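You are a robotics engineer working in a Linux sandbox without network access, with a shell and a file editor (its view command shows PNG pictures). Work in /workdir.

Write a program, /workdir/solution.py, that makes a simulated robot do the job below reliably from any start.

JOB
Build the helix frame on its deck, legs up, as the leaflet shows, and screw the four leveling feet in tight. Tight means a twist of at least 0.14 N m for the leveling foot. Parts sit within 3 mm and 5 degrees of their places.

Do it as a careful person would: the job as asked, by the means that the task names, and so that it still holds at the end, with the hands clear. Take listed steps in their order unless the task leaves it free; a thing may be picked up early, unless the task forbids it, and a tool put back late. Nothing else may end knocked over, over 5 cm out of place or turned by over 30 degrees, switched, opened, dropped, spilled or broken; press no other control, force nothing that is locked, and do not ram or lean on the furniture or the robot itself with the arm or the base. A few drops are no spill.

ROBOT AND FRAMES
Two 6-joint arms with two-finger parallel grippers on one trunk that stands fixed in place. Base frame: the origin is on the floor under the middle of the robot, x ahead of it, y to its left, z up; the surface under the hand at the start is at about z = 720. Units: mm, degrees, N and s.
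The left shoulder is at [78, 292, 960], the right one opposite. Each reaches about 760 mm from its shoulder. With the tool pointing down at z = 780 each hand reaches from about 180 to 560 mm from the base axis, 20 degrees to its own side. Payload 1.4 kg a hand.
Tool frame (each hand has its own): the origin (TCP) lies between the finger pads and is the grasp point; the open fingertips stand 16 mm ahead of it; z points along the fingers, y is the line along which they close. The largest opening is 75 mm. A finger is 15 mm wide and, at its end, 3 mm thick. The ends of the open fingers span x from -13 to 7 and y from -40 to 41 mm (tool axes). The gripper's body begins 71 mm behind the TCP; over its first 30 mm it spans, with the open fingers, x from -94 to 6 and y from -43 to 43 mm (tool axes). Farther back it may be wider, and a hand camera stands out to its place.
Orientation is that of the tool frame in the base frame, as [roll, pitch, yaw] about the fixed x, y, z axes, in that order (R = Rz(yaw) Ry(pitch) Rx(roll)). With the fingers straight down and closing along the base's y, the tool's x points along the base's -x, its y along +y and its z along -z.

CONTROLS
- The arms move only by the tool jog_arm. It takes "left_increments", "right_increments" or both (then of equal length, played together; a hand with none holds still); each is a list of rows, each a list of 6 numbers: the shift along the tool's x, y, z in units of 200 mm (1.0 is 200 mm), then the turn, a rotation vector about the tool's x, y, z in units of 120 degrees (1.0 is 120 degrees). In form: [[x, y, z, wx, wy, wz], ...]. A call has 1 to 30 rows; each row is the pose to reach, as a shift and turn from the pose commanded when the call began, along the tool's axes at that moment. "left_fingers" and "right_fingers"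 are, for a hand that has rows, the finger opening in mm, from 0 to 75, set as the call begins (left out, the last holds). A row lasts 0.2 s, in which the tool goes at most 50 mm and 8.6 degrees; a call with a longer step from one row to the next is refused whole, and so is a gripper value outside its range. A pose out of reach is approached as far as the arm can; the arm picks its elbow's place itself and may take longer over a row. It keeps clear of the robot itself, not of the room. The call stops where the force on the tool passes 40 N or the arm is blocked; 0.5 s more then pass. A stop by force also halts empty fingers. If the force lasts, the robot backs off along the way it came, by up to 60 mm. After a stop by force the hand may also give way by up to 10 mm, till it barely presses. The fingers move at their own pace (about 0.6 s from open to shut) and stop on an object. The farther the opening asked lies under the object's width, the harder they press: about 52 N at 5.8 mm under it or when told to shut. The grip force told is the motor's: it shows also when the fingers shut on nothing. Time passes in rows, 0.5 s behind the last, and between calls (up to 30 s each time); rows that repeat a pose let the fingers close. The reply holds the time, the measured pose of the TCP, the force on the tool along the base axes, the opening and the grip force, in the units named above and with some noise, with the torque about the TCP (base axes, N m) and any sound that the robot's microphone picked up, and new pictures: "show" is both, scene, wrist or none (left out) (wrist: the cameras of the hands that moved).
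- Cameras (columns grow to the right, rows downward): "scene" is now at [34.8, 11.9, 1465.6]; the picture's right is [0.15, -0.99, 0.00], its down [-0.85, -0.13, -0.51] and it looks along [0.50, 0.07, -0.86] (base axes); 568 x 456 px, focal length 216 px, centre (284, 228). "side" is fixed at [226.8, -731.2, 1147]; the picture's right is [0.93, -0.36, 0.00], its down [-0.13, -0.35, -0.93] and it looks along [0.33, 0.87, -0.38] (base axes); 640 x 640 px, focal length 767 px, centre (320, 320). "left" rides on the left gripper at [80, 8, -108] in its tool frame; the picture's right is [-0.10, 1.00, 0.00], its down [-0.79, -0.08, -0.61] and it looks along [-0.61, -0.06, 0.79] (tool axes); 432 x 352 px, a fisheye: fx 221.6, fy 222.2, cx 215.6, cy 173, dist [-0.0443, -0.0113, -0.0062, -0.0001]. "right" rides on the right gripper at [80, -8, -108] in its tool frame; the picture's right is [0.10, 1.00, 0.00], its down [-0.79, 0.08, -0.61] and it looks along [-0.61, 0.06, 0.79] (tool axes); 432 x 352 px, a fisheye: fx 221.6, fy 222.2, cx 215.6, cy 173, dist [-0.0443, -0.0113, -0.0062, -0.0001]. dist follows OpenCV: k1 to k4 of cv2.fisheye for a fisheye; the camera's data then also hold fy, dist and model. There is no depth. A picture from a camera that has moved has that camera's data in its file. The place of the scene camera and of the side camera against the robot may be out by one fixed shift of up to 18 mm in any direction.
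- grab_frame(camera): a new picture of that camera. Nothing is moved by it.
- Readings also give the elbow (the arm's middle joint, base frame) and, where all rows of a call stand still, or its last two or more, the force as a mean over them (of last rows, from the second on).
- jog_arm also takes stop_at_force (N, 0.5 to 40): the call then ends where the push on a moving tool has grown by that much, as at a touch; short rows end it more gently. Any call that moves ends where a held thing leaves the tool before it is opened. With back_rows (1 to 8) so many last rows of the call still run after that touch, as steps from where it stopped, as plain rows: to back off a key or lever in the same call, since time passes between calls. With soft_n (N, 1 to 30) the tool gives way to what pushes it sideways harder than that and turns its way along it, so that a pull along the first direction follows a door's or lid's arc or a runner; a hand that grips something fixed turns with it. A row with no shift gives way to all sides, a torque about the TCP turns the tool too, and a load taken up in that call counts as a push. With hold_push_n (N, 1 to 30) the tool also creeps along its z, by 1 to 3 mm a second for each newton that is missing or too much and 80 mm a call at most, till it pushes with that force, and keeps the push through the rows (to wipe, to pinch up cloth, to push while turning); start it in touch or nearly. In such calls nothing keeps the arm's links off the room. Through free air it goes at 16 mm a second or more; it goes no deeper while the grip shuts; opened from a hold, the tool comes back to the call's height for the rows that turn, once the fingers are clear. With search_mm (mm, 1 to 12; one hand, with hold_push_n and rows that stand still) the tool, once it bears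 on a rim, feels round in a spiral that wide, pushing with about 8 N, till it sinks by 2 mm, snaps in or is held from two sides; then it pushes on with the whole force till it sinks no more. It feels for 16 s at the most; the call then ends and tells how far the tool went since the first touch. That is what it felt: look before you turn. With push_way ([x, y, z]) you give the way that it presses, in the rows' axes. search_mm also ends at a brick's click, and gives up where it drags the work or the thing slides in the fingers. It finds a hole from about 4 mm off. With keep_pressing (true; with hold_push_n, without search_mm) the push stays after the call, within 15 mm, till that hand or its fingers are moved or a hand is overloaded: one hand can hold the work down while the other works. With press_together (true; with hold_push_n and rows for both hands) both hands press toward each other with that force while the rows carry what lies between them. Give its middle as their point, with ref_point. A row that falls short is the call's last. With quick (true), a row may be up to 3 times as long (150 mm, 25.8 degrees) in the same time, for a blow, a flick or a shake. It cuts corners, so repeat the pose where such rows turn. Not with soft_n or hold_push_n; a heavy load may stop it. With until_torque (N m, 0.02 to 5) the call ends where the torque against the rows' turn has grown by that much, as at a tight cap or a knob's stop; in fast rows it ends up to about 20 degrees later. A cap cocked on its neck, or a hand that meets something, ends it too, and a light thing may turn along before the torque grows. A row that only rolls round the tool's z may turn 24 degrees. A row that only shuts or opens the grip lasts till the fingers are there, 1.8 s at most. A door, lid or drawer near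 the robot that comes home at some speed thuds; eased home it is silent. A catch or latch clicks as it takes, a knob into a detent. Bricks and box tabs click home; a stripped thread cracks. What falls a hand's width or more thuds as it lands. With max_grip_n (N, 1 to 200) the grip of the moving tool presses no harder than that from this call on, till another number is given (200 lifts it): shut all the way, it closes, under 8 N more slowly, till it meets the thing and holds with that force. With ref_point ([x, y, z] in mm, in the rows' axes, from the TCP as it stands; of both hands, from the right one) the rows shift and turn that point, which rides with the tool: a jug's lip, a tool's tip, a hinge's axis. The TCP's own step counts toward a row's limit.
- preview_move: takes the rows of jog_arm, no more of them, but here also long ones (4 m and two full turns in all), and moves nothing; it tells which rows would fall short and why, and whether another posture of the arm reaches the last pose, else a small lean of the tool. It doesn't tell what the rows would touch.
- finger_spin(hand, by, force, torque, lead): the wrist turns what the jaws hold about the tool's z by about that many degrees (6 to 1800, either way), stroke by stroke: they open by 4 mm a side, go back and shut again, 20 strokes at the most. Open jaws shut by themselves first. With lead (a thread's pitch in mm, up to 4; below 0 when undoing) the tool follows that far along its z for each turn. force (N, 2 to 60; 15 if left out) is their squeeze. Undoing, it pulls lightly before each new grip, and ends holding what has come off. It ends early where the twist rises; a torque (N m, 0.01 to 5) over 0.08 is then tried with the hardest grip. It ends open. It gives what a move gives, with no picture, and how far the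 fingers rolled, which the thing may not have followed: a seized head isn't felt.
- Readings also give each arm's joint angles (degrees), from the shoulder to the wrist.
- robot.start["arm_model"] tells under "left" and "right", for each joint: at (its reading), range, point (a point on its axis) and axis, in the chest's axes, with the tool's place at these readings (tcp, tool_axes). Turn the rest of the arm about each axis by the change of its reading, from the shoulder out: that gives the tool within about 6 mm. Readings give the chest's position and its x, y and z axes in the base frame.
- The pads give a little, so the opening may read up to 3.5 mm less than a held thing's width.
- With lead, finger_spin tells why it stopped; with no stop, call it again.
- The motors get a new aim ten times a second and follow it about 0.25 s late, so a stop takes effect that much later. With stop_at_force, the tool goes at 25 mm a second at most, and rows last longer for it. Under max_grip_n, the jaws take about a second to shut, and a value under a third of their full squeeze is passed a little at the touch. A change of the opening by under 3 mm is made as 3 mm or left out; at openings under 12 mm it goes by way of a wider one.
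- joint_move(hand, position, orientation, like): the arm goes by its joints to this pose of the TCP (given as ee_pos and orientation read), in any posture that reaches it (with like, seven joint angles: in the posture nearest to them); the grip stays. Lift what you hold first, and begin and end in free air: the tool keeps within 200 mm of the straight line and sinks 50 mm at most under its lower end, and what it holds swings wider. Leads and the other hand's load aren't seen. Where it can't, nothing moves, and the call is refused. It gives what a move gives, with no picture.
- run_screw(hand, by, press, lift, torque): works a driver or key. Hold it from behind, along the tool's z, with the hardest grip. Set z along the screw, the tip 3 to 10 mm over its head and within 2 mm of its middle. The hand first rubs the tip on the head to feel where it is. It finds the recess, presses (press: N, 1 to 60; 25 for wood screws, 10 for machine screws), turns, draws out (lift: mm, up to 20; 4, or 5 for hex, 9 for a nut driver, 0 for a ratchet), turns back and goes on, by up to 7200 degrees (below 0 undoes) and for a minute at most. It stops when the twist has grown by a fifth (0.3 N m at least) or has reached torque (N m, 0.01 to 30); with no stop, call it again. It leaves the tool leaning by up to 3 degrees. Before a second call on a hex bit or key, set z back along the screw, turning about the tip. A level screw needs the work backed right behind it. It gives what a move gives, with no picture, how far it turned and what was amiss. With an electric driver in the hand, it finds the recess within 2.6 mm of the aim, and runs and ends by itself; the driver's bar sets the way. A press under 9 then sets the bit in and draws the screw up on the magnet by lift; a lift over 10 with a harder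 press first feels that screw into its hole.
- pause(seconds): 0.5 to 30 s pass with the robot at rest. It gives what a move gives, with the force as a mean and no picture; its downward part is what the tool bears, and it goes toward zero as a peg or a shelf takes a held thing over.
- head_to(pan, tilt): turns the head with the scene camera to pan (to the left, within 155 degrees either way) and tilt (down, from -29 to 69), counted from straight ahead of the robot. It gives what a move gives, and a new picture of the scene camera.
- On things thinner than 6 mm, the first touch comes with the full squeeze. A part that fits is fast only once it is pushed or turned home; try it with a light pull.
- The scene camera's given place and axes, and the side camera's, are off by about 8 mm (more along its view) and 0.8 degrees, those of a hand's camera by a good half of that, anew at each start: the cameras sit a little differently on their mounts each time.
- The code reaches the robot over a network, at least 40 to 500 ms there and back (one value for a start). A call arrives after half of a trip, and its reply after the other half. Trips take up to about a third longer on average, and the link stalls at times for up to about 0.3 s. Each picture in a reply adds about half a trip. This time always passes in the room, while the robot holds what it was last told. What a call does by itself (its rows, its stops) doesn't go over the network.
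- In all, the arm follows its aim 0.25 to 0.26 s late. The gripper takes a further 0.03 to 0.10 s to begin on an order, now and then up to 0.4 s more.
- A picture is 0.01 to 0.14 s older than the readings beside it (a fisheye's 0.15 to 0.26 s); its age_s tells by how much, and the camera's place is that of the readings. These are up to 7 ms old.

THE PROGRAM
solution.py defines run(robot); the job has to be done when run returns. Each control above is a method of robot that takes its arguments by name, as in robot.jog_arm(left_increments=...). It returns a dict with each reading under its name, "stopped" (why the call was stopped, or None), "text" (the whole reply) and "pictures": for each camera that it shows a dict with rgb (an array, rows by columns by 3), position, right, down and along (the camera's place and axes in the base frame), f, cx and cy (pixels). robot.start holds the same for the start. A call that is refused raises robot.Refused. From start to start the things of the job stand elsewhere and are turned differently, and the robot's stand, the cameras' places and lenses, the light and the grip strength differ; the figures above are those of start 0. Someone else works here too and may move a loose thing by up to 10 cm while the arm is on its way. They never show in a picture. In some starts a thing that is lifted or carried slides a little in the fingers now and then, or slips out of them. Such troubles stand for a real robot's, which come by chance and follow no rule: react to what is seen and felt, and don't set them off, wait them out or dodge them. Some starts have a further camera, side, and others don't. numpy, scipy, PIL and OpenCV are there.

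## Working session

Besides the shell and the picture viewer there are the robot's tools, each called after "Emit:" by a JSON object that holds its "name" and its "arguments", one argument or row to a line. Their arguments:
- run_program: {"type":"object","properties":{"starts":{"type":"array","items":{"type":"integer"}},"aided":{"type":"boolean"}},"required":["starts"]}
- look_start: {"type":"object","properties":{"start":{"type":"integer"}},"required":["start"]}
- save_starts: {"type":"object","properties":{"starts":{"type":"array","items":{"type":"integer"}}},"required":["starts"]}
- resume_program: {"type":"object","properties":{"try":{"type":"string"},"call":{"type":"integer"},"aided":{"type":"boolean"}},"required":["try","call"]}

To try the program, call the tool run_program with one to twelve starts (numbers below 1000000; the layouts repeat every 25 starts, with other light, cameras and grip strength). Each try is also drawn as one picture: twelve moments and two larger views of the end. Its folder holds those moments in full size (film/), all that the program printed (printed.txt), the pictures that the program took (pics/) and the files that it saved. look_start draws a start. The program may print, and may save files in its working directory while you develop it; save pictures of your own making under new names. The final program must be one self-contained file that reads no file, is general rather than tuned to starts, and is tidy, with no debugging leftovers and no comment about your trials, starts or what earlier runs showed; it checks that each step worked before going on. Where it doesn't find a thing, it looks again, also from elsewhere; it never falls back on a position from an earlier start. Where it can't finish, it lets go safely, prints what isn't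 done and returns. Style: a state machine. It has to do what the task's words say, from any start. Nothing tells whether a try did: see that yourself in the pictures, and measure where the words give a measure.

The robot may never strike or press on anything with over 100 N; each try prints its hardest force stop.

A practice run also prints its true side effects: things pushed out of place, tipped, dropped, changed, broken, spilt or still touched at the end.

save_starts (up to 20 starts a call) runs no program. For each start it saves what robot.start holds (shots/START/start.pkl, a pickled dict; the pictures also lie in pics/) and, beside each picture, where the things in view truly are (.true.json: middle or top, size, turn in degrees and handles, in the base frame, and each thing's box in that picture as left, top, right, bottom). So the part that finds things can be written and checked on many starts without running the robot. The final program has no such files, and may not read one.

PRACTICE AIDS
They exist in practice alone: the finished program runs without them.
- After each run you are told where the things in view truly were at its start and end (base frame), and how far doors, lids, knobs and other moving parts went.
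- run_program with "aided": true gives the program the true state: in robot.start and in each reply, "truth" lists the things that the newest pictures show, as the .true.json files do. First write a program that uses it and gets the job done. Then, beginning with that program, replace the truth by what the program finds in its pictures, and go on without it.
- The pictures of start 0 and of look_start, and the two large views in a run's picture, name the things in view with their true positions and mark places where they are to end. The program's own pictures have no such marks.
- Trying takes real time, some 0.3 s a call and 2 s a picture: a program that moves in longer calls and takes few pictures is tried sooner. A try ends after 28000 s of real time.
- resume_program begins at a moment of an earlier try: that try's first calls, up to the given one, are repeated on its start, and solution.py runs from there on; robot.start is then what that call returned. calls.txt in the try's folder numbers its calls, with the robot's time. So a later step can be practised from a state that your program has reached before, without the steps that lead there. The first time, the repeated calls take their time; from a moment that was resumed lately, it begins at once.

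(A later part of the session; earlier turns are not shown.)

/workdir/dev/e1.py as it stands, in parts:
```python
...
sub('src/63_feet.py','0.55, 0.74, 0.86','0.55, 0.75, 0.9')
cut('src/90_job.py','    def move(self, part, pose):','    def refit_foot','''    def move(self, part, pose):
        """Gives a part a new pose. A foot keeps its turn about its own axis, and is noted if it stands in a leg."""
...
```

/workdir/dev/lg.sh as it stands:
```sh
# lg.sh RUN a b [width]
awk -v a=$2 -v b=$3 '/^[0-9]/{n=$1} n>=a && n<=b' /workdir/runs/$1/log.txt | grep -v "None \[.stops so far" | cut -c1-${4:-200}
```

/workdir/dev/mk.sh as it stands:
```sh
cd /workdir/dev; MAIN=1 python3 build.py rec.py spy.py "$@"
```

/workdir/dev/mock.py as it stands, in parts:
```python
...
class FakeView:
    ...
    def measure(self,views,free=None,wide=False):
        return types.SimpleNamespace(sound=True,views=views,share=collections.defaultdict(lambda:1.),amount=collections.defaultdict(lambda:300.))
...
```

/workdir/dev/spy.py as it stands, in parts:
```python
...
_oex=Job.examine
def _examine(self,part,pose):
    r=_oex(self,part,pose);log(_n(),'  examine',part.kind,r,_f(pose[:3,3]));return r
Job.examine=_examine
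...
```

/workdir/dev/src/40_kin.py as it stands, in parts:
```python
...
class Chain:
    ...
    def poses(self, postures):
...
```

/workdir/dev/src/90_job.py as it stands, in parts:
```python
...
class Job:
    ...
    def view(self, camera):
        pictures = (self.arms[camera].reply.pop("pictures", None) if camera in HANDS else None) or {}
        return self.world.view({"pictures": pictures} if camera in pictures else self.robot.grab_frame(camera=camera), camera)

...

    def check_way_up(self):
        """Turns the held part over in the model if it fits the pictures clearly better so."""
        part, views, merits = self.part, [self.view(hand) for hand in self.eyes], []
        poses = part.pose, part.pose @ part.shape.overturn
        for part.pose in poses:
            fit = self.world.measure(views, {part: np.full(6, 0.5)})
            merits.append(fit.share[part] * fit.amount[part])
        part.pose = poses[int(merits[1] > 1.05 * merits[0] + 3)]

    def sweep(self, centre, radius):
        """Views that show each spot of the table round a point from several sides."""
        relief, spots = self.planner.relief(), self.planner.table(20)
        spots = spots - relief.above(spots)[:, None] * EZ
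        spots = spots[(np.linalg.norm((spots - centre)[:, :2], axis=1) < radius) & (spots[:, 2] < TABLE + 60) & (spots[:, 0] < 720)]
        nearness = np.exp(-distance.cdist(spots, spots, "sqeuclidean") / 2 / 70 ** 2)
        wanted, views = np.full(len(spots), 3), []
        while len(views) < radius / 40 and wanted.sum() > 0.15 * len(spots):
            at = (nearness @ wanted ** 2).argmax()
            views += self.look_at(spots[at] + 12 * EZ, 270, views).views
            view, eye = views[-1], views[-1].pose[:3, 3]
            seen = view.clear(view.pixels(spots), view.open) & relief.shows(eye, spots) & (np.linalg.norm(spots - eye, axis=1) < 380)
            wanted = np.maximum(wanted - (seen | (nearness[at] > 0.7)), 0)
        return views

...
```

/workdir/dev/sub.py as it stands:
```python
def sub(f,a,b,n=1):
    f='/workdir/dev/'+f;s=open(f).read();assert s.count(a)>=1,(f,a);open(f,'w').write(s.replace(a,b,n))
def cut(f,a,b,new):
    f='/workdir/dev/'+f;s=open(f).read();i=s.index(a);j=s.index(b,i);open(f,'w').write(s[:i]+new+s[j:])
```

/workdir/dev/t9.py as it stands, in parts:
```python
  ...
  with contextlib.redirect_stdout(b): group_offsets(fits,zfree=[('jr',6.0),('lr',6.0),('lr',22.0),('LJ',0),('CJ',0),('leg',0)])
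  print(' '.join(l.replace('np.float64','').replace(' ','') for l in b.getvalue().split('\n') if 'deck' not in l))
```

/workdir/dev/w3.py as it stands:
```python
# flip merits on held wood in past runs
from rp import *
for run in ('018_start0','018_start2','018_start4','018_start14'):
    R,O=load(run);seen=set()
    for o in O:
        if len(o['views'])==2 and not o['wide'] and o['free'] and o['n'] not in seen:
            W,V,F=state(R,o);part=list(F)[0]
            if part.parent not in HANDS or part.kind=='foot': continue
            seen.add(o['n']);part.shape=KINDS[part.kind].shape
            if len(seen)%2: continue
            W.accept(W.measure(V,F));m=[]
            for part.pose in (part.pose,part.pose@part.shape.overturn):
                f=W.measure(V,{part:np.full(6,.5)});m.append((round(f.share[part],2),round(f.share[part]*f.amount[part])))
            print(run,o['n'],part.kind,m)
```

```bash
cd /workdir/dev; sed -i 's/            W.accept(W.measure(V,F));m=\[\]/            W.accept(W.measure(V,F));m=[];part.shape=part.shape.astray/' w3.py; python3 w3.py 2>&1 | sed 's/np.float64//g' | awk '{print $1,$2,$3,$(NF-3),$(NF-2),$(NF-1),$NF}' | paste - - | cut -c1-150; grep -E "PRINT|DROP" ../runs/018_start14/log.txt | cut -c1-80 | tr '\n' ';'
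```

```text
018_start0 57 long [((0.87), 114), ((0.61), 57)]	018_start0 66 long [((0.69), 64), ((0.54), 41)]
018_start2 23 long [((0.86), 112), ((0.56), 48)]	018_start2 42 long [((0.82), 100), ((0.51), 40)]
018_start2 50 long [((0.66), 66), ((0.46), 36)]	018_start2 64 long [((0.59), 68), ((0.4), 33)]
018_start2 84 cross [((0.74), 84), ((0.58), 53)]	018_start2 94 cross [((0.69), 58), ((0.7), 61)]
018_start2 145 cross [((0.78), 54), ((0.71), 46)]	018_start2 155 cross [((0.85), 107), ((0.7), 73)]
018_start4 51 leg [((0.77), 63), ((0.8), 43)]	018_start4 68 leg [((0.77), 48), ((0.73), 39)]
018_start4 76 leg [((0.91), 46), ((0.92), 39)]	018_start4 93 leg [((0.68), 49), ((0.74), 36)]
018_start4 110 leg [((0.87), 44), ((0.86), 39)]	018_start4 117 leg [((0.62), 20), ((0.58), 18)]
018_start14 29 long [((0.87), 121), ((0.7), 77)]	018_start14 39 long [((0.6), 57), ((0.48), 38)]
018_start14 54 long [((0.82), 78), ((0.62), 45)]	018_start14 71 long [((0.82), 68), ((0.53), 30)]
018_start14 77 long [((0.56), 35), ((0.45), 24)]	018_start14 96 cross [((0.88), 126), ((0.74), 90)]
018_start14 104 cross [((0.8), 79), ((0.77), 73)]	018_start14 151 cross [((0.7), 16), ((0.64), 14)]
018_start14 163 cross [((0.67), 59), ((0.81), 89)]	018_start14 172 cross [((0.86), 104), ((0.87), 116)]
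018_start14 184 cross [((0.79), 89), ((0.82), 102)]	018_start14 192 cross [((0.66), 57), ((0.83), 90)]
018_start14 200 cross [((0.81), 92), ((0.84), 105)]	018_start14 212 cross [((0.81), 89), ((0.83), 97)]
018_start14 220 cross [((0.63), 51), ((0.78), 77)]	018_start14 229 cross [((0.73), 74), ((0.76), 80)]
018_start14 241 cross [((0.75), 69), ((0.79), 79)]	018_start14 249 cross [((0.69), 55), ((0.86), 85)]
018_start14 258 cross [((0.88), 90), ((0.9), 100)]	018_start14 270 cross [((0.73), 59), ((0.77), 70)]
018_start14 278 cross [((0.77), 64), ((0.91), 91)]	018_start14 289 cross [((0.8), 67), ((0.85), 80)]
018_start14 301 cross [((0.81), 69), ((0.86), 82)]	018_start14 323 cross [((0.75), 15), ((0.73), 14)]
018_start14 333 cross [((0.87), 101), ((0.69), 62)]	018_start14 341 cross [((0.67), 39), ((0.66), 39)]
43 PRINT long joist 1 is in place;62 PRINT long joist 2 is in place;71 PRINT the long joist has slid in the fingers;88 PRINT long joist 3 is in place;108 PRINT cross joist 1 is in place;115 DROP [463.5 226.2 836.8];115 PRINT the cross joist has slipped out of the fingers;159 PRINT the cross joist has slid in the fingers;188 PRINT the cross joist didn't go home;216 PRINT the cross joist didn't go home;245 PRINT the cross joist didn't go home;274 PRINT the cross joist didn't go home;305 PRINT the cross joist didn't go home;345 PRINT cross joist 2 is in place;347 PRINT not done: 1 x cross joist, 4 x leg, 4 x foot;
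```

```bash
cd /workdir/dev; python3 - <<'E'
from sub import *
cut('src/90_job.py','    def check_way_up(self','    def sweep(self','''    def check_way_up(self):
        """Turns the held part over in the model if it fits the pictures clearly better so."""
        part, views, merits = self.part, [self.view(hand) for hand in self.eyes], []
        poses, shape, part.shape = (part.pose, part.pose @ part.shape.overturn), part.shape, part.shape.astray
        for part.pose in poses:
            fit = self.world.measure(views, {part: np.full(6, 0.5)})
            merits.append(fit.share[part] * fit.amount[part])
        part.pose, part.shape = poses[int(merits[1] > 1.05 * merits[0] + 3)], shape

''')
E
sh mk.sh; python3 mock.py 0 | cut -c1-200; cp -r src src_019
```

```text
0 t=1364 calls=634 pics=343 cpu=18 lL16 lL16 lL16 cL14 cL14 cL15 gL7 gR13 gR15 gR16 fL12 fR14 fR16 fR16 {} [('choose', 7), ('bring', 3), ('take', 2)] []
```

Emit:
{"name": "run_program", "arguments": {
  "starts": [101,104,105,108,109,110,113,115,117,120,122,124],
  "aided": true
}}

```text
start 101: the program ran to its end; ended at 2623 s after 857 calls; force stops 0; side effects: none; picture: runs/019_start101/film.png
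truly, at the start (base frame, mm): frame deck middle [538.0, -117.0, 740.0], turned -5.0 degrees; long joist middle [553.0, 219.0, 751.0], turned -7.0 degrees; cross joist middle [569.0, 344.0, 755.0], turned -7.0 degrees; long joist middle [547.0, 177.0, 751.0], turned -7.0 degrees; cross joist middle [563.0, 302.0, 755.0], turned -7.0 degrees; long joist middle [542.0, 136.0, 751.0], turned -7.0 degrees; cross joist middle [558.0, 261.0, 755.0], turned -7.0 degrees; frame leg middle [456.0, -454.0, 776.0], turned -89.0 degrees; frame leg middle [526.0, -453.0, 776.0], turned -89.0 degrees; frame leg middle [596.0, -451.0, 776.0], turned -89.0 degrees; frame leg middle [666.0, -450.0, 776.0], turned -89.0 degrees; leveling foot middle [565.0, -387.0, 739.0], turned 64.0 degrees; leveling foot middle [512.0, -272.0, 733.0], turned 136.0 degrees; leveling foot middle [585.0, -306.0, 739.0], turned -176.0 degrees; leveling foot middle [657.0, -409.0, 739.0], turned 84.0 degrees; joist rack middle [555.0, 240.0, 734.0], turned -97.0 degrees
truly, at the end (base frame, mm): frame deck middle [412.0, -96.0, 740.0], turned -6.0 degrees; long joist middle [400.0, -201.0, 745.0], turned -6.0 degrees; cross joist middle [412.0, -97.0, 749.0], turned -96.0 degrees; long joist middle [424.0, 8.0, 745.0], turned -6.0 degrees; cross joist middle [546.0, -111.0, 749.0], turned -97.0 degrees; long joist middle [412.0, -96.0, 745.0], turned -6.0 degrees; cross joist middle [277.0, -82.0, 749.0], turned -97.0 degrees; frame leg middle [284.0, -171.0, 779.0], turned -99.0 degrees; frame leg middle [304.0, 4.0, 779.0], turned -97.0 degrees; frame leg middle [519.0, -197.0, 779.0], turned -98.0 degrees; frame leg middle [539.0, -22.0, 779.0], turned -97.0 degrees; leveling foot middle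 [284.0, -171.0, 830.0], turned 52.0 degrees; leveling foot middle [304.0, 4.0, 830.0], turned -117.0 degrees; leveling foot middle [519.0, -197.0, 830.0], turned 175.0 degrees; leveling foot middle [539.0, -22.0, 832.0], turned -75.0 degrees; leg rack middle [560.0, -402.0, 731.0], turned -89.0 degrees
not done: 1 x foot 15 5

start 104: the program ran to its end; ended at 1746 s after 641 calls; force stops 0; side effects: none; picture: runs/019_start104/film.png
truly, at the start (base frame, mm): frame deck middle [392.0, -58.0, 740.0], turned -100.0 degrees; long joist middle [405.0, 273.0, 751.0], turned 5.0 degrees; cross joist middle [394.0, 398.0, 755.0], turned 5.0 degrees; long joist middle [409.0, 231.0, 751.0], turned 5.0 degrees; cross joist middle [397.0, 357.0, 755.0], turned 5.0 degrees; long joist middle [413.0, 189.0, 751.0], turned 5.0 degrees; cross joist middle [401.0, 315.0, 755.0], turned 5.0 degrees; frame leg middle [269.0, -427.0, 776.0], turned -95.0 degrees; frame leg middle [339.0, -433.0, 776.0], turned -95.0 degrees; frame leg middle [409.0, -438.0, 776.0], turned -95.0 degrees; frame leg middle [479.0, -444.0, 776.0], turned -95.0 degrees; leveling foot middle [272.0, -363.0, 741.0], turned -37.0 degrees; leveling foot middle [353.0, -278.0, 733.0], turned -168.0 degrees; leveling foot middle [324.0, -391.0, 739.0], turned -123.0 degrees; leveling foot middle [462.0, -274.0, 733.0], turned 1.0 degrees; joist rack middle [403.0, 294.0, 734.0], turned -85.0 degrees
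truly, at the end (base frame, mm): frame deck middle [374.0, -64.0, 740.0], turned -111.0 degrees; long joist middle [374.0, -63.0, 745.0], turned -111.0 degrees; cross joist middle [422.0, 63.0, 749.0], turned -22.0 degrees; long joist middle [471.0, -102.0, 745.0], turned -111.0 degrees; cross joist middle [373.0, -63.0, 749.0], turned -22.0 degrees; long joist middle [276.0, -25.0, 745.0], turned -111.0 degrees; cross joist middle [325.0, -189.0, 749.0], turned -22.0 degrees; frame leg middle [413.0, -206.0, 779.0], turned -24.0 degrees; frame leg middle [249.0, -141.0, 779.0], turned -22.0 degrees; frame leg middle [494.0, 82.0, 758.0], turned 7.0 degrees; frame leg middle [335.0, 79.0, 779.0], turned 156.0 degrees; leveling foot middle [413.0, -206.0, 830.0], turned -138.0 degrees; leveling foot middle [335.0, 79.0, 830.0], turned -7.0 degrees; leveling foot middle [249.0, -141.0, 830.0], turned -139.0 degrees; leveling foot middle [473.0, 129.0, 737.0], turned -144.0 degrees; leg rack middle [378.0, -386.0, 731.0], turned -95.0 degrees
not done: 1 x foot 14 5

start 105: the program ran to its end; ended at 1586 s after 599 calls; force stops 0; side effects: none; picture: runs/019_start105/film.png
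truly, at the start (base frame, mm): frame deck middle [546.0, 80.0, 740.0], turned -90.0 degrees; long joist middle [532.0, 372.0, 751.0], turned -2.0 degrees; cross joist middle [536.0, 498.0, 755.0], turned -2.0 degrees; long joist middle [531.0, 330.0, 751.0], turned -2.0 degrees; cross joist middle [535.0, 456.0, 755.0], turned -2.0 degrees; long joist middle [529.0, 288.0, 751.0], turned -2.0 degrees; cross joist middle [533.0, 414.0, 755.0], turned -2.0 degrees; frame leg middle [391.0, -337.0, 776.0], turned -83.0 degrees; frame leg middle [461.0, -328.0, 776.0], turned -83.0 degrees; frame leg middle [530.0, -319.0, 776.0], turned -83.0 degrees; frame leg middle [599.0, -310.0, 776.0], turned -83.0 degrees; leveling foot middle [589.0, -270.0, 739.0], turned -163.0 degrees; leveling foot middle [562.0, -156.0, 733.0], turned -147.0 degrees; leveling foot middle [453.0, -204.0, 737.0], turned -140.0 degrees; leveling foot middle [462.0, -271.0, 739.0], turned -84.0 degrees; leg rack middle [489.0, -274.0, 731.0], turned -83.0 degrees
truly, at the end (base frame, mm): frame deck middle [424.0, 87.0, 740.0], turned -92.0 degrees; long joist middle [319.0, 90.0, 745.0], turned -92.0 degrees; cross joist middle [428.0, 222.0, 749.0], turned -2.0 degrees; long joist middle [424.0, 87.0, 745.0], turned -92.0 degrees; cross joist middle [423.0, 87.0, 749.0], turned -2.0 degrees; long joist middle [529.0, 84.0, 745.0], turned -92.0 degrees; cross joist middle [419.0, -48.0, 749.0], turned -2.0 degrees; frame leg middle [508.0, -34.0, 779.0], turned -2.0 degrees; frame leg middle [515.0, 203.0, 779.0], turned -2.0 degrees; frame leg middle [332.0, -28.0, 779.0], turned 175.0 degrees; frame leg middle [339.0, 208.0, 779.0], turned -2.0 degrees; leveling foot middle [515.0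, 203.0, 830.0], turned -51.0 degrees; leveling foot middle [508.0, -34.0, 830.0], turned -2.0 degrees; leveling foot middle [339.0, 208.0, 830.0], turned -165.0 degrees; leveling foot middle [332.0, -28.0, 830.0], turned 144.0 degrees; leg rack middle [489.0, -274.0, 731.0], turned -83.0 degrees
the frame is built and its feet are tight 2

start 108: the program ran to its end; ended at 1603 s after 547 calls; force stops 0; side effects: none; picture: runs/019_start108/film.png
truly, at the start (base frame, mm): frame deck middle [401.0, -109.0, 740.0], turned -90.0 degrees; long joist middle [381.0, 189.0, 751.0], turned 0.0 degrees; cross joist middle [382.0, 314.0, 755.0], turned 0.0 degrees; long joist middle [381.0, 147.0, 751.0], turned 0.0 degrees; cross joist middle [382.0, 273.0, 755.0], turned 0.0 degrees; long joist middle [381.0, 105.0, 751.0], turned 0.0 degrees; cross joist middle [381.0, 231.0, 755.0], turned 0.0 degrees; frame leg middle [278.0, -443.0, 776.0], turned -99.0 degrees; frame leg middle [347.0, -454.0, 776.0], turned -99.0 degrees; frame leg middle [417.0, -464.0, 776.0], turned -99.0 degrees; frame leg middle [486.0, -475.0, 776.0], turned -99.0 degrees; leveling foot middle [293.0, -344.0, 743.0], turned -99.0 degrees; leveling foot middle [351.0, -408.0, 739.0], turned -126.0 degrees; leveling foot middle [448.0, -426.0, 739.0], turned -90.0 degrees; leveling foot middle [484.0, -315.0, 733.0], turned -105.0 degrees; leg rack middle [389.0, -410.0, 731.0], turned -99.0 degrees
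truly, at the end (base frame, mm): frame deck middle [350.0, -109.0, 740.0], turned -91.0 degrees; long joist middle [245.0, -106.0, 745.0], turned -92.0 degrees; cross joist middle [354.0, 26.0, 749.0], turned -1.0 degrees; long joist middle [350.0, -109.0, 745.0], turned -92.0 degrees; cross joist middle [350.0, -109.0, 749.0], turned -1.0 degrees; long joist middle [455.0, -112.0, 745.0], turned 88.0 degrees; cross joist middle [346.0, -244.0, 749.0], turned -1.0 degrees; frame leg middle [435.0, -229.0, 779.0], turned -2.0 degrees; frame leg middle [259.0, -224.0, 779.0], turned -4.0 degrees; frame leg middle [441.0, 7.0, 779.0], turned -2.0 degrees; frame leg middle [265.0, 12.0, 779.0], turned 177.0 degrees; leveling foot middle [435.0, -229.0, 830.0], turned -3.0 degrees; leveling foot middle [265.0, 12.0, 830.0], turned -157.0 degrees; leveling foot middle [441.0, 7.0, 830.0], turned -158.0 degrees; leveling foot middle [259.0, -224.0, 830.0], turned -10.0 degrees; leg rack middle [389.0, -409.0, 731.0], turned -99.0 degrees
the frame is built and its feet are tight 0

start 109: the program ran to its end; ended at 618 s after 205 calls; force stops 0; side effects: none; picture: runs/019_start109/film.png
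truly, at the start (base frame, mm): frame deck middle [469.0, -111.0, 740.0], turned -175.0 degrees; long joist middle [417.0, 202.0, 751.0], turned -6.0 degrees; cross joist middle [430.0, 327.0, 755.0], turned -6.0 degrees; long joist middle [412.0, 160.0, 751.0], turned -6.0 degrees; cross joist middle [425.0, 285.0, 755.0], turned -6.0 degrees; long joist middle [408.0, 118.0, 751.0], turned -6.0 degrees; cross joist middle [421.0, 243.0, 755.0], turned -6.0 degrees; frame leg middle [310.0, -456.0, 776.0], turned -97.0 degrees; frame leg middle [380.0, -465.0, 776.0], turned -97.0 degrees; frame leg middle [449.0, -473.0, 776.0], turned -97.0 degrees; frame leg middle [519.0, -482.0, 776.0], turned -97.0 degrees; leveling foot middle [434.0, -424.0, 739.0], turned 5.0 degrees; leveling foot middle [343.0, -276.0, 733.0], turned -3.0 degrees; leveling foot middle [360.0, -405.0, 739.0], turned 159.0 degrees; leveling foot middle [530.0, -429.0, 739.0], turned 139.0 degrees; joist rack middle [419.0, 222.0, 734.0], turned -96.0 degrees
truly, at the end (base frame, mm): frame deck middle [389.0, -97.0, 740.0], turned -175.0 degrees; long joist middle [380.0, 7.0, 745.0], turned 5.0 degrees; cross joist middle [430.0, 327.0, 755.0], turned -6.0 degrees; long joist middle [407.0, 66.0, 730.0], turned 2.0 degrees; cross joist middle [425.0, 285.0, 755.0], turned -6.0 degrees; long joist middle [398.0, -202.0, 745.0], turned 5.0 degrees; cross joist middle [421.0, 243.0, 755.0], turned -6.0 degrees; frame leg middle [310.0, -456.0, 776.0], turned -97.0 degrees; frame leg middle [380.0, -465.0, 776.0], turned -97.0 degrees; frame leg middle [449.0, -473.0, 776.0], turned -97.0 degrees; frame leg middle [519.0, -482.0, 776.0], turned -97.0 degrees; leveling foot middle [434.0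, -424.0, 739.0], turned 5.0 degrees; leveling foot middle [343.0, -276.0, 733.0], turned -3.0 degrees; leveling foot middle [360.0, -405.0, 739.0], turned 159.0 degrees; leveling foot middle [530.0, -429.0, 739.0], turned 139.0 degrees; leg rack middle [421.0, -419.0, 731.0], turned -97.0 degrees
not done: 1 x long joist, 3 x cross joist, 4 x leg, 4 x foot 10 5

start 110: the program ran to its end; ended at 1655 s after 592 calls; force stops 0; side effects: none; picture: runs/019_start110/film.png
truly, at the start (base frame, mm): frame deck middle [408.0, -117.0, 740.0], turned 8.0 degrees; long joist middle [410.0, 195.0, 751.0], turned -2.0 degrees; cross joist middle [415.0, 321.0, 755.0], turned -2.0 degrees; long joist middle [408.0, 153.0, 751.0], turned -2.0 degrees; cross joist middle [413.0, 279.0, 755.0], turned -2.0 degrees; long joist middle [407.0, 111.0, 751.0], turned -2.0 degrees; cross joist middle [412.0, 237.0, 755.0], turned -2.0 degrees; frame leg middle [262.0, -450.0, 776.0], turned -94.0 degrees; frame leg middle [332.0, -455.0, 776.0], turned -94.0 degrees; frame leg middle [402.0, -460.0, 776.0], turned -94.0 degrees; frame leg middle [472.0, -465.0, 776.0], turned -94.0 degrees; leveling foot middle [276.0, -321.0, 739.0], turned 100.0 degrees; leveling foot middle [358.0, -293.0, 735.0], turned 23.0 degrees; leveling foot middle [428.0, -396.0, 739.0], turned -51.0 degrees; leveling foot middle [483.0, -389.0, 737.0], turned 48.0 degrees; leg rack middle [371.0, -408.0, 731.0], turned -94.0 degrees
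truly, at the end (base frame, mm): frame deck middle [384.0, -117.0, 740.0], turned 7.0 degrees; long joist middle [371.0, -13.0, 745.0], turned 8.0 degrees; cross joist middle [518.0, -100.0, 749.0], turned -83.0 degrees; long joist middle [384.0, -117.0, 745.0], turned 8.0 degrees; cross joist middle [384.0, -118.0, 749.0], turned -83.0 degrees; long joist middle [397.0, -221.0, 745.0], turned 8.0 degrees; cross joist middle [250.0, -135.0, 749.0], turned -83.0 degrees; frame leg middle [279.0, -220.0, 779.0], turned -84.0 degrees; frame leg middle [256.0, -45.0, 779.0], turned -83.0 degrees; frame leg middle [513.0, -189.0, 779.0], turned 7.0 degrees; frame leg middle [491.0, -15.0, 779.0], turned -83.0 degrees; leveling foot middle [513.0, -189.0, 830.0], turned 111.0 degrees; leveling foot middle [256.0, -45.0, 830.0], turned 128.0 degrees; leveling foot middle [279.0, -220.0, 830.0], turned -39.0 degrees; leveling foot middle [491.0, -15.0, 830.0], turned 171.0 degrees; leg rack middle [370.0, -408.0, 731.0], turned -94.0 degrees
the frame is built and its feet are tight 2

start 113: the program ran to its end; ended at 1661 s after 625 calls; force stops 0; side effects: none; picture: runs/019_start113/film.png
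truly, at the start (base frame, mm): frame deck middle [461.0, -41.0, 740.0], turned 172.0 degrees; long joist middle [455.0, 268.0, 751.0], turned -1.0 degrees; cross joist middle [456.0, 394.0, 755.0], turned -1.0 degrees; long joist middle [454.0, 226.0, 751.0], turned -1.0 degrees; cross joist middle [456.0, 352.0, 755.0], turned -1.0 degrees; long joist middle [453.0, 184.0, 751.0], turned -1.0 degrees; cross joist middle [455.0, 310.0, 755.0], turned -1.0 degrees; frame leg middle [401.0, -420.0, 776.0], turned -86.0 degrees; frame leg middle [471.0, -415.0, 776.0], turned -86.0 degrees; frame leg middle [540.0, -410.0, 776.0], turned -86.0 degrees; frame leg middle [610.0, -405.0, 776.0], turned -86.0 degrees; leveling foot middle [403.0, -379.0, 739.0], turned 30.0 degrees; leveling foot middle [580.0, -357.0, 739.0], turned 65.0 degrees; leveling foot middle [519.0, -278.0, 739.0], turned 80.0 degrees; leveling foot middle [575.0, -259.0, 739.0], turned -35.0 degrees; leg rack middle [502.0, -363.0, 731.0], turned -86.0 degrees
truly, at the end (base frame, mm): frame deck middle [385.0, -39.0, 740.0], turned 171.0 degrees; long joist middle [401.0, 64.0, 745.0], turned -9.0 degrees; cross joist middle [519.0, -61.0, 749.0], turned -99.0 degrees; long joist middle [385.0, -40.0, 745.0], turned -9.0 degrees; cross joist middle [385.0, -40.0, 749.0], turned -99.0 degrees; long joist middle [369.0, -143.0, 745.0], turned -9.0 degrees; cross joist middle [252.0, -18.0, 749.0], turned -99.0 degrees; frame leg middle [255.0, -108.0, 779.0], turned -99.0 degrees; frame leg middle [282.0, 66.0, 779.0], turned -101.0 degrees; frame leg middle [515.0, 29.0, 779.0], turned -9.0 degrees; frame leg middle [488.0, -145.0, 779.0], turned -101.0 degrees; leveling foot middle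 [255.0, -108.0, 830.0], turned 109.0 degrees; leveling foot middle [282.0, 66.0, 830.0], turned 146.0 degrees; leveling foot middle [488.0, -145.0, 830.0], turned 125.0 degrees; leveling foot middle [515.0, 29.0, 830.0], turned -64.0 degrees; joist rack middle [455.0, 289.0, 734.0], turned -91.0 degrees
the frame is built and its feet are tight 3

start 115: the program ran to its end; ended at 1606 s after 632 calls; force stops 0; side effects: none; picture: runs/019_start115/film.png
truly, at the start (base frame, mm): frame deck middle [529.0, -24.0, 740.0], turned 171.0 degrees; long joist middle [559.0, 290.0, 751.0], turned 8.0 degrees; cross joist middle [542.0, 415.0, 755.0], turned 8.0 degrees; long joist middle [564.0, 249.0, 751.0], turned 8.0 degrees; cross joist middle [547.0, 373.0, 755.0], turned 8.0 degrees; long joist middle [570.0, 207.0, 751.0], turned 8.0 degrees; cross joist middle [553.0, 332.0, 755.0], turned 8.0 degrees; frame leg middle [415.0, -368.0, 776.0], turned -87.0 degrees; frame leg middle [485.0, -364.0, 776.0], turned -87.0 degrees; frame leg middle [555.0, -360.0, 776.0], turned -87.0 degrees; frame leg middle [624.0, -356.0, 776.0], turned -87.0 degrees; leveling foot middle [498.0, -215.0, 739.0], turned -94.0 degrees; leveling foot middle [438.0, -319.0, 739.0], turned 47.0 degrees; leveling foot middle [501.0, -295.0, 739.0], turned 74.0 degrees; leveling foot middle [635.0, -221.0, 739.0], turned -172.0 degrees; leg rack middle [517.0, -312.0, 731.0], turned -87.0 degrees
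truly, at the end (base frame, mm): frame deck middle [437.0, -19.0, 740.0], turned 171.0 degrees; long joist middle [453.0, 84.0, 745.0], turned -9.0 degrees; cross joist middle [570.0, -40.0, 749.0], turned -99.0 degrees; long joist middle [436.0, -19.0, 745.0], turned -9.0 degrees; cross joist middle [437.0, -20.0, 749.0], turned -99.0 degrees; long joist middle [420.0, -123.0, 745.0], turned -9.0 degrees; cross joist middle [303.0, 1.0, 749.0], turned -99.0 degrees; frame leg middle [305.0, -88.0, 779.0], turned -100.0 degrees; frame leg middle [334.0, 86.0, 779.0], turned -99.0 degrees; frame leg middle [568.0, 50.0, 779.0], turned -9.0 degrees; frame leg middle [540.0, -124.0, 779.0], turned -99.0 degrees; leveling foot middle [568.0, 50.0, 830.0], turned -92.0 degrees; leveling foot middle [305.0, -88.0, 830.0], turned 35.0 degrees; leveling foot middle [540.0, -124.0, 830.0], turned -74.0 degrees; leveling foot middle [334.0, 86.0, 830.0], turned 175.0 degrees; leg rack middle [517.0, -312.0, 731.0], turned -87.0 degrees
the frame is built and its feet are tight 2

start 117: the program ran to its end; ended at 1609 s after 572 calls; force stops 0; side effects: none; picture: runs/019_start117/film.png
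truly, at the start (base frame, mm): frame deck middle [510.0, -39.0, 740.0], turned -90.0 degrees; long joist middle [497.0, 255.0, 751.0], turned 2.0 degrees; cross joist middle [493.0, 381.0, 755.0], turned 2.0 degrees; long joist middle [498.0, 213.0, 751.0], turned 2.0 degrees; cross joist middle [494.0, 339.0, 755.0], turned 2.0 degrees; long joist middle [500.0, 172.0, 751.0], turned 2.0 degrees; cross joist middle [495.0, 297.0, 755.0], turned 2.0 degrees; frame leg middle [365.0, -405.0, 776.0], turned -90.0 degrees; frame leg middle [435.0, -405.0, 776.0], turned -90.0 degrees; frame leg middle [505.0, -405.0, 776.0], turned -90.0 degrees; frame leg middle [575.0, -405.0, 776.0], turned -90.0 degrees; leveling foot middle [439.0, -236.0, 733.0], turned 153.0 degrees; leveling foot middle [456.0, -363.0, 739.0], turned -77.0 degrees; leveling foot middle [352.0, -207.0, 733.0], turned 27.0 degrees; leveling foot middle [529.0, -273.0, 739.0], turned -114.0 degrees; joist rack middle [496.0, 276.0, 734.0], turned -88.0 degrees
truly, at the end (base frame, mm): frame deck middle [378.0, -20.0, 740.0], turned -92.0 degrees; long joist middle [273.0, -16.0, 745.0], turned -93.0 degrees; cross joist middle [383.0, 115.0, 749.0], turned -2.0 degrees; long joist middle [378.0, -21.0, 745.0], turned -93.0 degrees; cross joist middle [377.0, -20.0, 749.0], turned -2.0 degrees; long joist middle [483.0, -25.0, 745.0], turned -93.0 degrees; cross joist middle [371.0, -156.0, 749.0], turned -2.0 degrees; frame leg middle [461.0, -142.0, 779.0], turned -3.0 degrees; frame leg middle [285.0, -135.0, 779.0], turned -5.0 degrees; frame leg middle [470.0, 94.0, 779.0], turned -2.0 degrees; frame leg middle [295.0, 101.0, 779.0], turned -3.0 degrees; leveling foot middle [470.0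, 94.0, 830.0], turned -19.0 degrees; leveling foot middle [285.0, -135.0, 830.0], turned 128.0 degrees; leveling foot middle [295.0, 101.0, 830.0], turned 66.0 degrees; leveling foot middle [461.0, -142.0, 830.0], turned 79.0 degrees; leg rack middle [470.0, -355.0, 731.0], turned -90.0 degrees
the frame is built and its feet are tight 2

start 120: the program ran to its end; ended at 1837 s after 670 calls; force stops 0; side effects: none; picture: runs/019_start120/film.png
truly, at the start (base frame, mm): frame deck middle [576.0, -106.0, 740.0], turned -89.0 degrees; long joist middle [566.0, 210.0, 751.0], turned -6.0 degrees; cross joist middle [580.0, 335.0, 755.0], turned -6.0 degrees; long joist middle [561.0, 168.0, 751.0], turned -6.0 degrees; cross joist middle [575.0, 294.0, 755.0], turned -6.0 degrees; long joist middle [557.0, 127.0, 751.0], turned -6.0 degrees; cross joist middle [571.0, 252.0, 755.0], turned -6.0 degrees; frame leg middle [451.0, -485.0, 776.0], turned -82.0 degrees; frame leg middle [521.0, -475.0, 776.0], turned -82.0 degrees; frame leg middle [590.0, -465.0, 776.0], turned -82.0 degrees; frame leg middle [659.0, -456.0, 776.0], turned -82.0 degrees; leveling foot middle [515.0, -319.0, 733.0], turned -15.0 degrees; leveling foot middle [544.0, -423.0, 739.0], turned -159.0 degrees; leveling foot middle [576.0, -366.0, 743.0], turned -82.0 degrees; leveling foot middle [634.0, -402.0, 739.0], turned -67.0 degrees; leg rack middle [549.0, -421.0, 731.0], turned -82.0 degrees
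truly, at the end (base frame, mm): frame deck middle [468.0, -111.0, 740.0], turned -91.0 degrees; long joist middle [573.0, -114.0, 745.0], turned -91.0 degrees; cross joist middle [465.0, -247.0, 749.0], turned -1.0 degrees; long joist middle [468.0, -112.0, 745.0], turned -91.0 degrees; cross joist middle [468.0, -111.0, 749.0], turned -1.0 degrees; long joist middle [363.0, -110.0, 745.0], turned -91.0 degrees; cross joist middle [471.0, 24.0, 749.0], turned -1.0 degrees; frame leg middle [378.0, -228.0, 779.0], turned 178.0 degrees; frame leg middle [382.0, 9.0, 779.0], turned -91.0 degrees; frame leg middle [554.0, -231.0, 779.0], turned -92.0 degrees; frame leg middle [558.0, 5.0, 779.0], turned -1.0 degrees; leveling foot middle [378.0, -228.0, 830.0], turned -115.0 degrees; leveling foot middle [382.0, 9.0, 830.0], turned -124.0 degrees; leveling foot middle [554.0, -231.0, 830.0], turned -62.0 degrees; leveling foot middle [558.0, 5.0, 830.0], turned -77.0 degrees; leg rack middle [548.0, -421.0, 731.0], turned -82.0 degrees
the frame is built and its feet are tight 2 1

start 122: the program ran to its end; ended at 1661 s after 602 calls; force stops 0; side effects: none; picture: runs/019_start122/film.png
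truly, at the start (base frame, mm): frame deck middle [523.0, -149.0, 740.0], turned -87.0 degrees; long joist middle [487.0, 165.0, 751.0], turned -2.0 degrees; cross joist middle [491.0, 290.0, 755.0], turned -2.0 degrees; long joist middle [486.0, 123.0, 751.0], turned -2.0 degrees; cross joist middle [490.0, 248.0, 755.0], turned -2.0 degrees; long joist middle [485.0, 81.0, 751.0], turned -2.0 degrees; cross joist middle [489.0, 207.0, 755.0], turned -2.0 degrees; frame leg middle [363.0, -525.0, 776.0], turned -91.0 degrees; frame leg middle [433.0, -526.0, 776.0], turned -91.0 degrees; frame leg middle [503.0, -527.0, 776.0], turned -91.0 degrees; frame leg middle [573.0, -527.0, 776.0], turned -91.0 degrees; leveling foot middle [377.0, -355.0, 733.0], turned 24.0 degrees; leveling foot middle [367.0, -466.0, 739.0], turned -94.0 degrees; leveling foot middle [454.0, -351.0, 733.0], turned -4.0 degrees; leveling foot middle [580.0, -463.0, 739.0], turned 70.0 degrees; joist rack middle [488.0, 186.0, 734.0], turned -92.0 degrees
truly, at the end (base frame, mm): frame deck middle [383.0, -147.0, 740.0], turned -88.0 degrees; long joist middle [383.0, -147.0, 745.0], turned -88.0 degrees; cross joist middle [386.0, -283.0, 749.0], turned 2.0 degrees; long joist middle [278.0, -151.0, 745.0], turned -88.0 degrees; cross joist middle [382.0, -147.0, 749.0], turned 2.0 degrees; long joist middle [488.0, -144.0, 745.0], turned 92.0 degrees; cross joist middle [379.0, -12.0, 749.0], turned 2.0 degrees; frame leg middle [291.0, -32.0, 779.0], turned -88.0 degrees; frame leg middle [298.0, -268.0, 779.0], turned -179.0 degrees; frame leg middle [467.0, -26.0, 779.0], turned -89.0 degrees; frame leg middle [474.0, -263.0, 779.0], turned -88.0 degrees; leveling foot middle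 [467.0, -26.0, 830.0], turned -25.0 degrees; leveling foot middle [298.0, -268.0, 830.0], turned -93.0 degrees; leveling foot middle [291.0, -32.0, 830.0], turned -175.0 degrees; leveling foot middle [474.0, -263.0, 830.0], turned 73.0 degrees; leg rack middle [469.0, -476.0, 731.0], turned -91.0 degrees
the frame is built and its feet are tight 3

start 124: the program ran to its end; ended at 1479 s after 559 calls; force stops 0; side effects: none; picture: runs/019_start124/film.png
truly, at the start (base frame, mm): frame deck middle [492.0, -150.0, 740.0], turned -90.0 degrees; long joist middle [498.0, 173.0, 751.0], turned 11.0 degrees; cross joist middle [473.0, 297.0, 755.0], turned 11.0 degrees; long joist middle [506.0, 132.0, 751.0], turned 11.0 degrees; cross joist middle [481.0, 256.0, 755.0], turned 11.0 degrees; long joist middle [514.0, 91.0, 751.0], turned 11.0 degrees; cross joist middle [489.0, 214.0, 755.0], turned 11.0 degrees; frame leg middle [372.0, -529.0, 776.0], turned -83.0 degrees; frame leg middle [442.0, -520.0, 776.0], turned -83.0 degrees; frame leg middle [511.0, -512.0, 776.0], turned -83.0 degrees; frame leg middle [581.0, -503.0, 776.0], turned -83.0 degrees; leveling foot middle [375.0, -481.0, 739.0], turned -90.0 degrees; leveling foot middle [361.0, -429.0, 743.0], turned -103.0 degrees; leveling foot middle [498.0, -467.0, 739.0], turned -100.0 degrees; leveling foot middle [557.0, -349.0, 733.0], turned -96.0 degrees; joist rack middle [493.0, 194.0, 734.0], turned -79.0 degrees
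truly, at the end (base frame, mm): frame deck middle [367.0, -151.0, 740.0], turned -91.0 degrees; long joist middle [367.0, -151.0, 745.0], turned -91.0 degrees; cross joist middle [366.0, -287.0, 749.0], turned -1.0 degrees; long joist middle [262.0, -150.0, 745.0], turned -91.0 degrees; cross joist middle [368.0, -151.0, 749.0], turned -1.0 degrees; long joist middle [472.0, -153.0, 745.0], turned 89.0 degrees; cross joist middle [369.0, -16.0, 749.0], turned -1.0 degrees; frame leg middle [281.0, -32.0, 779.0], turned -91.0 degrees; frame leg middle [278.0, -268.0, 779.0], turned 178.0 degrees; frame leg middle [457.0, -34.0, 779.0], turned -92.0 degrees; frame leg middle [454.0, -271.0, 779.0], turned 178.0 degrees; leveling foot middle [457.0, -34.0, 830.0], turned -69.0 degrees; leveling foot middle [278.0, -268.0, 830.0], turned 159.0 degrees; leveling foot middle [281.0, -32.0, 830.0], turned -63.0 degrees; leveling foot middle [454.0, -271.0, 830.0], turned 166.0 degrees; leg rack middle [470.0, -466.0, 731.0], turned -83.0 degrees
the frame is built and its feet are tight 0
```

```bash
cd /workdir/runs; for s in 101 104 105 108 109 110 113 115 117 120 122 124; do echo "--- $s"; grep -E "PRINT|  ! |DROP|EXC" 019_start$s/log.txt | grep -v "stops so far" | grep -v "in place" | cut -c1-130; done; grep -h -A14 "EXC" 019_start101/log.txt | head -24;  grep -h -A14 "EXC" 019_start120/log.txt | head -24
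```

```text
--- 101
275 PRINT the deck is not where it was
338 PRINT the fingers are off the foot
341 PRINT the foot is not where it was
358 EXC Traceback (most recent call last):
358 PRINT _examine() takes 3 positional arguments but 4 were given
485 PRINT the foot didn't go home
517 PRINT the foot didn't go home
549 PRINT the foot didn't go home
733 EXC Traceback (most recent call last):
733 PRINT _examine() takes 3 positional arguments but 4 were given
763 PRINT the fingers missed the foot
767 PRINT the foot is not where it was
772 EXC Traceback (most recent call last):
772 PRINT _examine() takes 3 positional arguments but 4 were given
789 EXC Traceback (most recent call last):
789 PRINT _examine() takes 3 positional arguments but 4 were given
809 EXC Traceback (most recent call last):
809 PRINT _examine() takes 3 positional arguments but 4 were given
850 PRINT no foot can be taken
856 PRINT no foot can be taken
857 PRINT not done: 1 x foot
--- 104
247 PRINT the deck is not where it was
258 PRINT the deck is not where it was
279 PRINT the foot didn't go home
290 PRINT the foot is not where it was
295 EXC Traceback (most recent call last):
295 PRINT _examine() takes 3 positional arguments but 4 were given
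315 EXC Traceback (most recent call last):
315 PRINT _examine() takes 3 positional arguments but 4 were given
414 PRINT the deck is not where it was
424 PRINT the deck is not where it was
577 EXC Traceback (most recent call last):
577 PRINT _examine() takes 3 positional arguments but 4 were given
596 EXC Traceback (most recent call last):
596 PRINT _examine() takes 3 positional arguments but 4 were given
621 EXC Traceback (most recent call last):
621 PRINT _examine() takes 3 positional arguments but 4 were given
628 PRINT no foot can be taken
634 PRINT no foot can be taken
640 PRINT no foot can be taken
641 PRINT not done: 1 x foot
--- 105
404 PRINT the foot lies otherwise than thought
407 PRINT the foot is not where it was
599 PRINT the frame is built and its feet are tight
--- 108
547 PRINT the frame is built and its feet are tight
--- 109
47   ! jog_arm stopped in row 5 (left hand): the held thing left the tool; the commanded pose is now the measured one ['stopped in
47 PRINT the long joist has slipped out of the fingers
64 EXC Traceback (most recent call last):
64 PRINT _examine() takes 3 positional arguments but 4 were given
81 EXC Traceback (most recent call last):
81 PRINT _examine() takes 3 positional arguments but 4 were given
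104 EXC Traceback (most recent call last):
104 PRINT _examine() takes 3 positional arguments but 4 were given
131 EXC Traceback (most recent call last):
131 PRINT _examine() takes 3 positional arguments but 4 were given
179 EXC Traceback (most recent call last):
179 PRINT _examine() takes 3 positional arguments but 4 were given
186 PRINT no long joist can be taken
192 PRINT no long joist can be taken
198 PRINT no long joist can be taken
204 PRINT no long joist can be taken
205 PRINT not done: 1 x long joist, 3 x cross joist, 4 x leg, 4 x foot
--- 110
263 PRINT the foot didn't go home
267 PRINT the foot lies otherwise in the fingers than thought
592 PRINT the frame is built and its feet are tight
--- 113
244 PRINT the deck is not where it was
449 PRINT the foot lies otherwise than thought
452 PRINT the foot is not where it was
625 PRINT the frame is built and its feet are tight
--- 115
91 PRINT the cross joist lies otherwise in the fingers than thought
106 PRINT the cross joist lies otherwise in the fingers than thought
632 PRINT the frame is built and its feet are tight
--- 117
181 PRINT the leg lies otherwise in the fingers than thought
348 PRINT the foot didn't go home
572 PRINT the frame is built and its feet are tight
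--- 120
12 EXC Traceback (most recent call last):
12 PRINT _examine() takes 3 positional arguments but 4 were given
55 PRINT the long joist lies otherwise in the fingers than thought
670 PRINT the frame is built and its feet are tight
--- 122
125 PRINT the cross joist lies otherwise in the fingers than thought
231 PRINT the leg lies otherwise in the fingers than thought
281 PRINT the foot didn't go home
602 PRINT the frame is built and its feet are tight
--- 124
559 PRINT the frame is built and its feet are tight
358 EXC Traceback (most recent call last):
  File "solution.py", line 2685, in f
    try: return o(self)
                ~^^^^^^
  File "solution.py", line 2264, in search
    self.find(self.part.kind)
    ~~~~~~~~~^^^^^^^^^^^^^^^^
  File "solution.py", line 2215, in find
    elif not self.examine(part, pose, views):
             ~~~~~~~~~~~~^^^^^^^^^^^^^^^^^^^
TypeError: _examine() takes 3 positional arguments but 4 were given

358 PRINT _examine() takes 3 positional arguments but 4 were given
358 == recover t=1057 cpu=79 tries=6.0 
359 == survey t=1063 cpu=79 tries=6.0 
--
733 EXC Traceback (most recent call last):
  File "solution.py", line 2685, in f
    try: return o(self)
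                ~^^^^^^
  File "solution.py", line 2264, in search
    self.find(self.part.kind)
    ~~~~~~~~~^^^^^^^^^^^^^^^^
  File "solution.py", line 2215, in find
12 EXC Traceback (most recent call last):
  File "solution.py", line 2685, in f
    try: return o(self)
                ~^^^^^^
  File "solution.py", line 2260, in take_stock
    self.find("foot")
    ~~~~~~~~~^^^^^^^^
  File "solution.py", line 2215, in find
    elif not self.examine(part, pose, views):
             ~~~~~~~~~~~~^^^^^^^^^^^^^^^^^^^
TypeError: _examine() takes 3 positional arguments but 4 were given

12 PRINT _examine() takes 3 positional arguments but 4 were given
12 == recover t=35 cpu=12 tries=1 
13 == survey t=41 cpu=12 tries=1 
```

```bash
cd /workdir/dev; python3 - <<'E'
from sub import *
sub('spy.py','''def _examine(self,part,pose):
    r=_oex(self,part,pose)''','''def _examine(self,part,pose,*a):
    r=_oex(self,part,pose,*a)''')
E
sh lg.sh 019_start101 262 345 175 | grep -v torque
```

```text
263 look l +  ok 0.85/522 inn [-1.5 0.3 -1.1 0.3 0.2 -0.2] | leg 0.80/141 d[0.0 0.1 0.1 -0.0 0.0 -0.1] T est-true [-0.3 -1.3 0.2] z779 tilt 0/0
    fit_known 2 (1.0, 2.5, array([0.1 , 0.99, 0.  ])) 1.22 [-0.0 0.0 1.0 534.0 -17.9 855.6]
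263   moved foot [1.1 -0.1 -0.9 -0.1 -1.3 -0.0] T est-true [-0.7 0.2 -1.4] z851 tilt 1/1
263   misfit [-0.0 -0.5 14.9] F [1.1 -0.2 -0.6]
264   misfit [4.2 -2.3 4.3] F [-0.1 0.2 1.1]
266   misfit [-0.4 0.5 2.2] F [0.2 0.3 0.0]
269 look l +  ok 0.86/486 inn [0.7 -0.3 0.6 -0.1 -0.2 -0.1] | leg 0.62/37 d[-0.0 -1.2 0.0 -0.2 0.0 0.3] T est-true [-0.5 -0.7 0.2] z779 tilt 2/0
    fit_known 2 (1.0, 2.5, array([ 0.1 ,  0.99, -0.01])) 0.94 [0.0 0.0 1.0 537.4 -19.3 841.4]
    fit_known 2 (4.0, 12.0, array([ 0.1 ,  0.99, -0.01])) 0.95 [-0.0 0.0 1.0 537.7 -19.3 841.5]
269   moved foot [1.2 0.0 1.3 0.1 1.1 -0.0] T est-true [0.7 -0.3 0.4] z835 tilt 2/1
269   misfit [3.2 -0.5 0.7] F [-1.2 -0.4 0.1]
269 == let_go t=772 cpu=57 tries=0.75 
273 look l +  ok 0.86/584 inn [-0.2 -0.7 -0.9 0.1 -0.0 -0.1]
    fit_known 2 (1.0, 1.0, array([0., 0., 0.])) 1.09 [-0.0 0.0 1.0 533.7 -18.2 840.7]
    fit_known 2 (2.5, 6.0, array([0., 0., 0.])) 1.10 [-0.0 -0.0 1.0 534.5 -18.1 840.4]
273   moved foot [0.0 0.0 -0.0 0.0 0.0 0.0] T est-true [0.4 -1.5 -0.3] z835 tilt 0/0
273 == choose t=778 cpu=57 tries=0.75 
273 == screw t=778 cpu=57 tries=1.0 
  stroke right 36 [85.] [-25.]
275 look r  W UNSOUND 0.34/219 inn [0.0 0.0 0.0 0.0 0.0 0.0] | leg 0.08/4 d[0.0 0.0 0.0 0.0 0.0 0.0] T est-true [0.5 -1.7 0.2] z779 tilt 0/0 vs [4]
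275 PRINT the deck is not where it was
275 == survey t=785 cpu=58 tries=2.0 
  locate deck 0.82
  locate joist rack 0.94
  locate leg rack 0.97
277 look s   ok 0.88/984 inn [0.1 0.2 0.2 -0.0 0.0 -0.0]
278 look l  W ok 0.84/1107 inn [-1.0 -1.0 -0.4 0.2 -0.2 0.2]
279 look l  W ok 0.89/820 inn [-0.5 -0.6 1.0 -0.2 -0.0 -0.1]
281 look r  W ok 0.87/1184 inn [-0.1 1.9 0.0 0.1 0.0 -0.1]
281 == choose t=805 cpu=64 tries=2.0 
281 == screw t=805 cpu=64 tries=2.25 
  stroke right 36 [85.] [-25.]
284 look r   ok 0.87/611 inn [-4.0 -2.7 -2.1 -0.4 0.1 -0.1] | leg 0.61/31 d[-0.6 0.1 0.0 -0.0 0.1 -0.2] T est-true [-0.2 -1.6 0.2] z779 tilt 0/0
286 look r   ok 0.88/705 inn [-0.4 0.3 -0.1 -0.0 -0.3 -0.1] | leg 0.55/33 d[-0.2 -0.1 -0.0 0.0 0.0 -0.1] T est-true [-0.4 -1.6 0.2] z779 tilt 0/0
292 look r   ok 0.88/690 inn [-1.3 0.3 -0.6 -0.1 -0.3 0.0] | leg 0.61/37 d[-0.1 -0.1 -0.0 0.0 0.1 -0.0] T est-true [-0.5 -1.7 0.2] z779 tilt 0/0
298 look r   ok 0.87/692 inn [-0.7 -0.5 -1.2 -0.2 -0.1 -0.1] | leg 0.51/32 d[-0.1 0.0 0.0 -0.0 0.0 -0.0] T est-true [-0.7 -1.7 0.2] z779 tilt 0/0
304 look r   ok 0.88/713 inn [-0.0 0.2 -0.3 -0.1 -0.2 0.1] | leg 0.51/33 d[-0.0 0.0 -0.0 0.0 -0.0 -0.0] T est-true [-0.7 -1.7 0.2] z779 tilt 0/0
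310 look r   ok 0.89/718 inn [-0.0 -0.3 -1.0 -0.1 -0.2 0.0] | leg 0.53/33 d[-0.0 0.0 0.0 -0.0 -0.0 -0.0] T est-true [-0.7 -1.7 0.2] z779 tilt 0/0
314 look r   ok 0.91/727 inn [-1.1 -0.5 -2.5 -0.2 -0.1 -0.0] | leg 0.67/41 d[-0.0 0.0 0.0 -0.0 -0.0 -0.0] T est-true [-0.7 -1.6 0.2] z779 tilt 0/0
318 look r   ok 0.89/711 inn [0.5 0.1 -0.4 -0.1 -0.2 0.0] | leg 0.56/36 d[0.1 -0.0 -0.0 0.0 -0.0 0.0] T est-true [-0.5 -1.7 0.2] z779 tilt 0/0
324 look r   ok 0.89/709 inn [-0.1 0.2 -0.7 -0.1 -0.2 0.1] | leg 0.55/35 d[-0.1 -0.0 0.0 -0.0 0.0 -0.0] T est-true [-0.6 -1.7 0.2] z779 tilt 0/0
328 look r   ok 0.89/714 inn [0.3 -0.3 -0.3 -0.1 -0.2 -0.0] | leg 0.53/34 d[0.1 -0.0 -0.0 -0.0 0.0 0.0] T est-true [-0.6 -1.7 0.2] z779 tilt 0/0
333 look r   ok 0.87/702 inn [-1.6 0.1 -3.1 -0.2 0.0 0.2] | leg 0.53/35 d[-0.0 0.0 0.0 -0.0 0.0 -0.0] T est-true [-0.6 -1.7 0.2] z779 tilt 0/0
338 PRINT the fingers are off the foot
338 == choose t=972 cpu=66 tries=3.25 
338 == study t=972 cpu=66 tries=3.5 
339 look r  W UNSOUND 0.37/157 inn [0.0 0.0 0.0 0.0 0.0 0.0]
340 look r  W ok 0.90/324 inn [2.2 2.0 -0.1 -0.0 -0.1 0.4]
341 look r  W ok 0.90/557 inn [0.0 -2.7 -0.9 -0.1 -0.2 -0.0]
    fit_known 3 (3.0, 8.0) 0.75 [-0.0 -0.0 1.0 535.7 -17.6 836.3]
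341   examine foot False [536.4 -17.6 840.8]
341 PRINT the foot is not where it was
341 == choose t=982 cpu=68 tries=4.5 
341 == search t=982 cpu=68 tries=4.75 
342 look r  W ok 0.87/789 inn [-1.1 1.9 0.3 0.1 -0.1 -0.1]
344 look l  W ok 0.82/813 inn [1.5 0.4 0.5 -0.4 -0.1 0.1]
```

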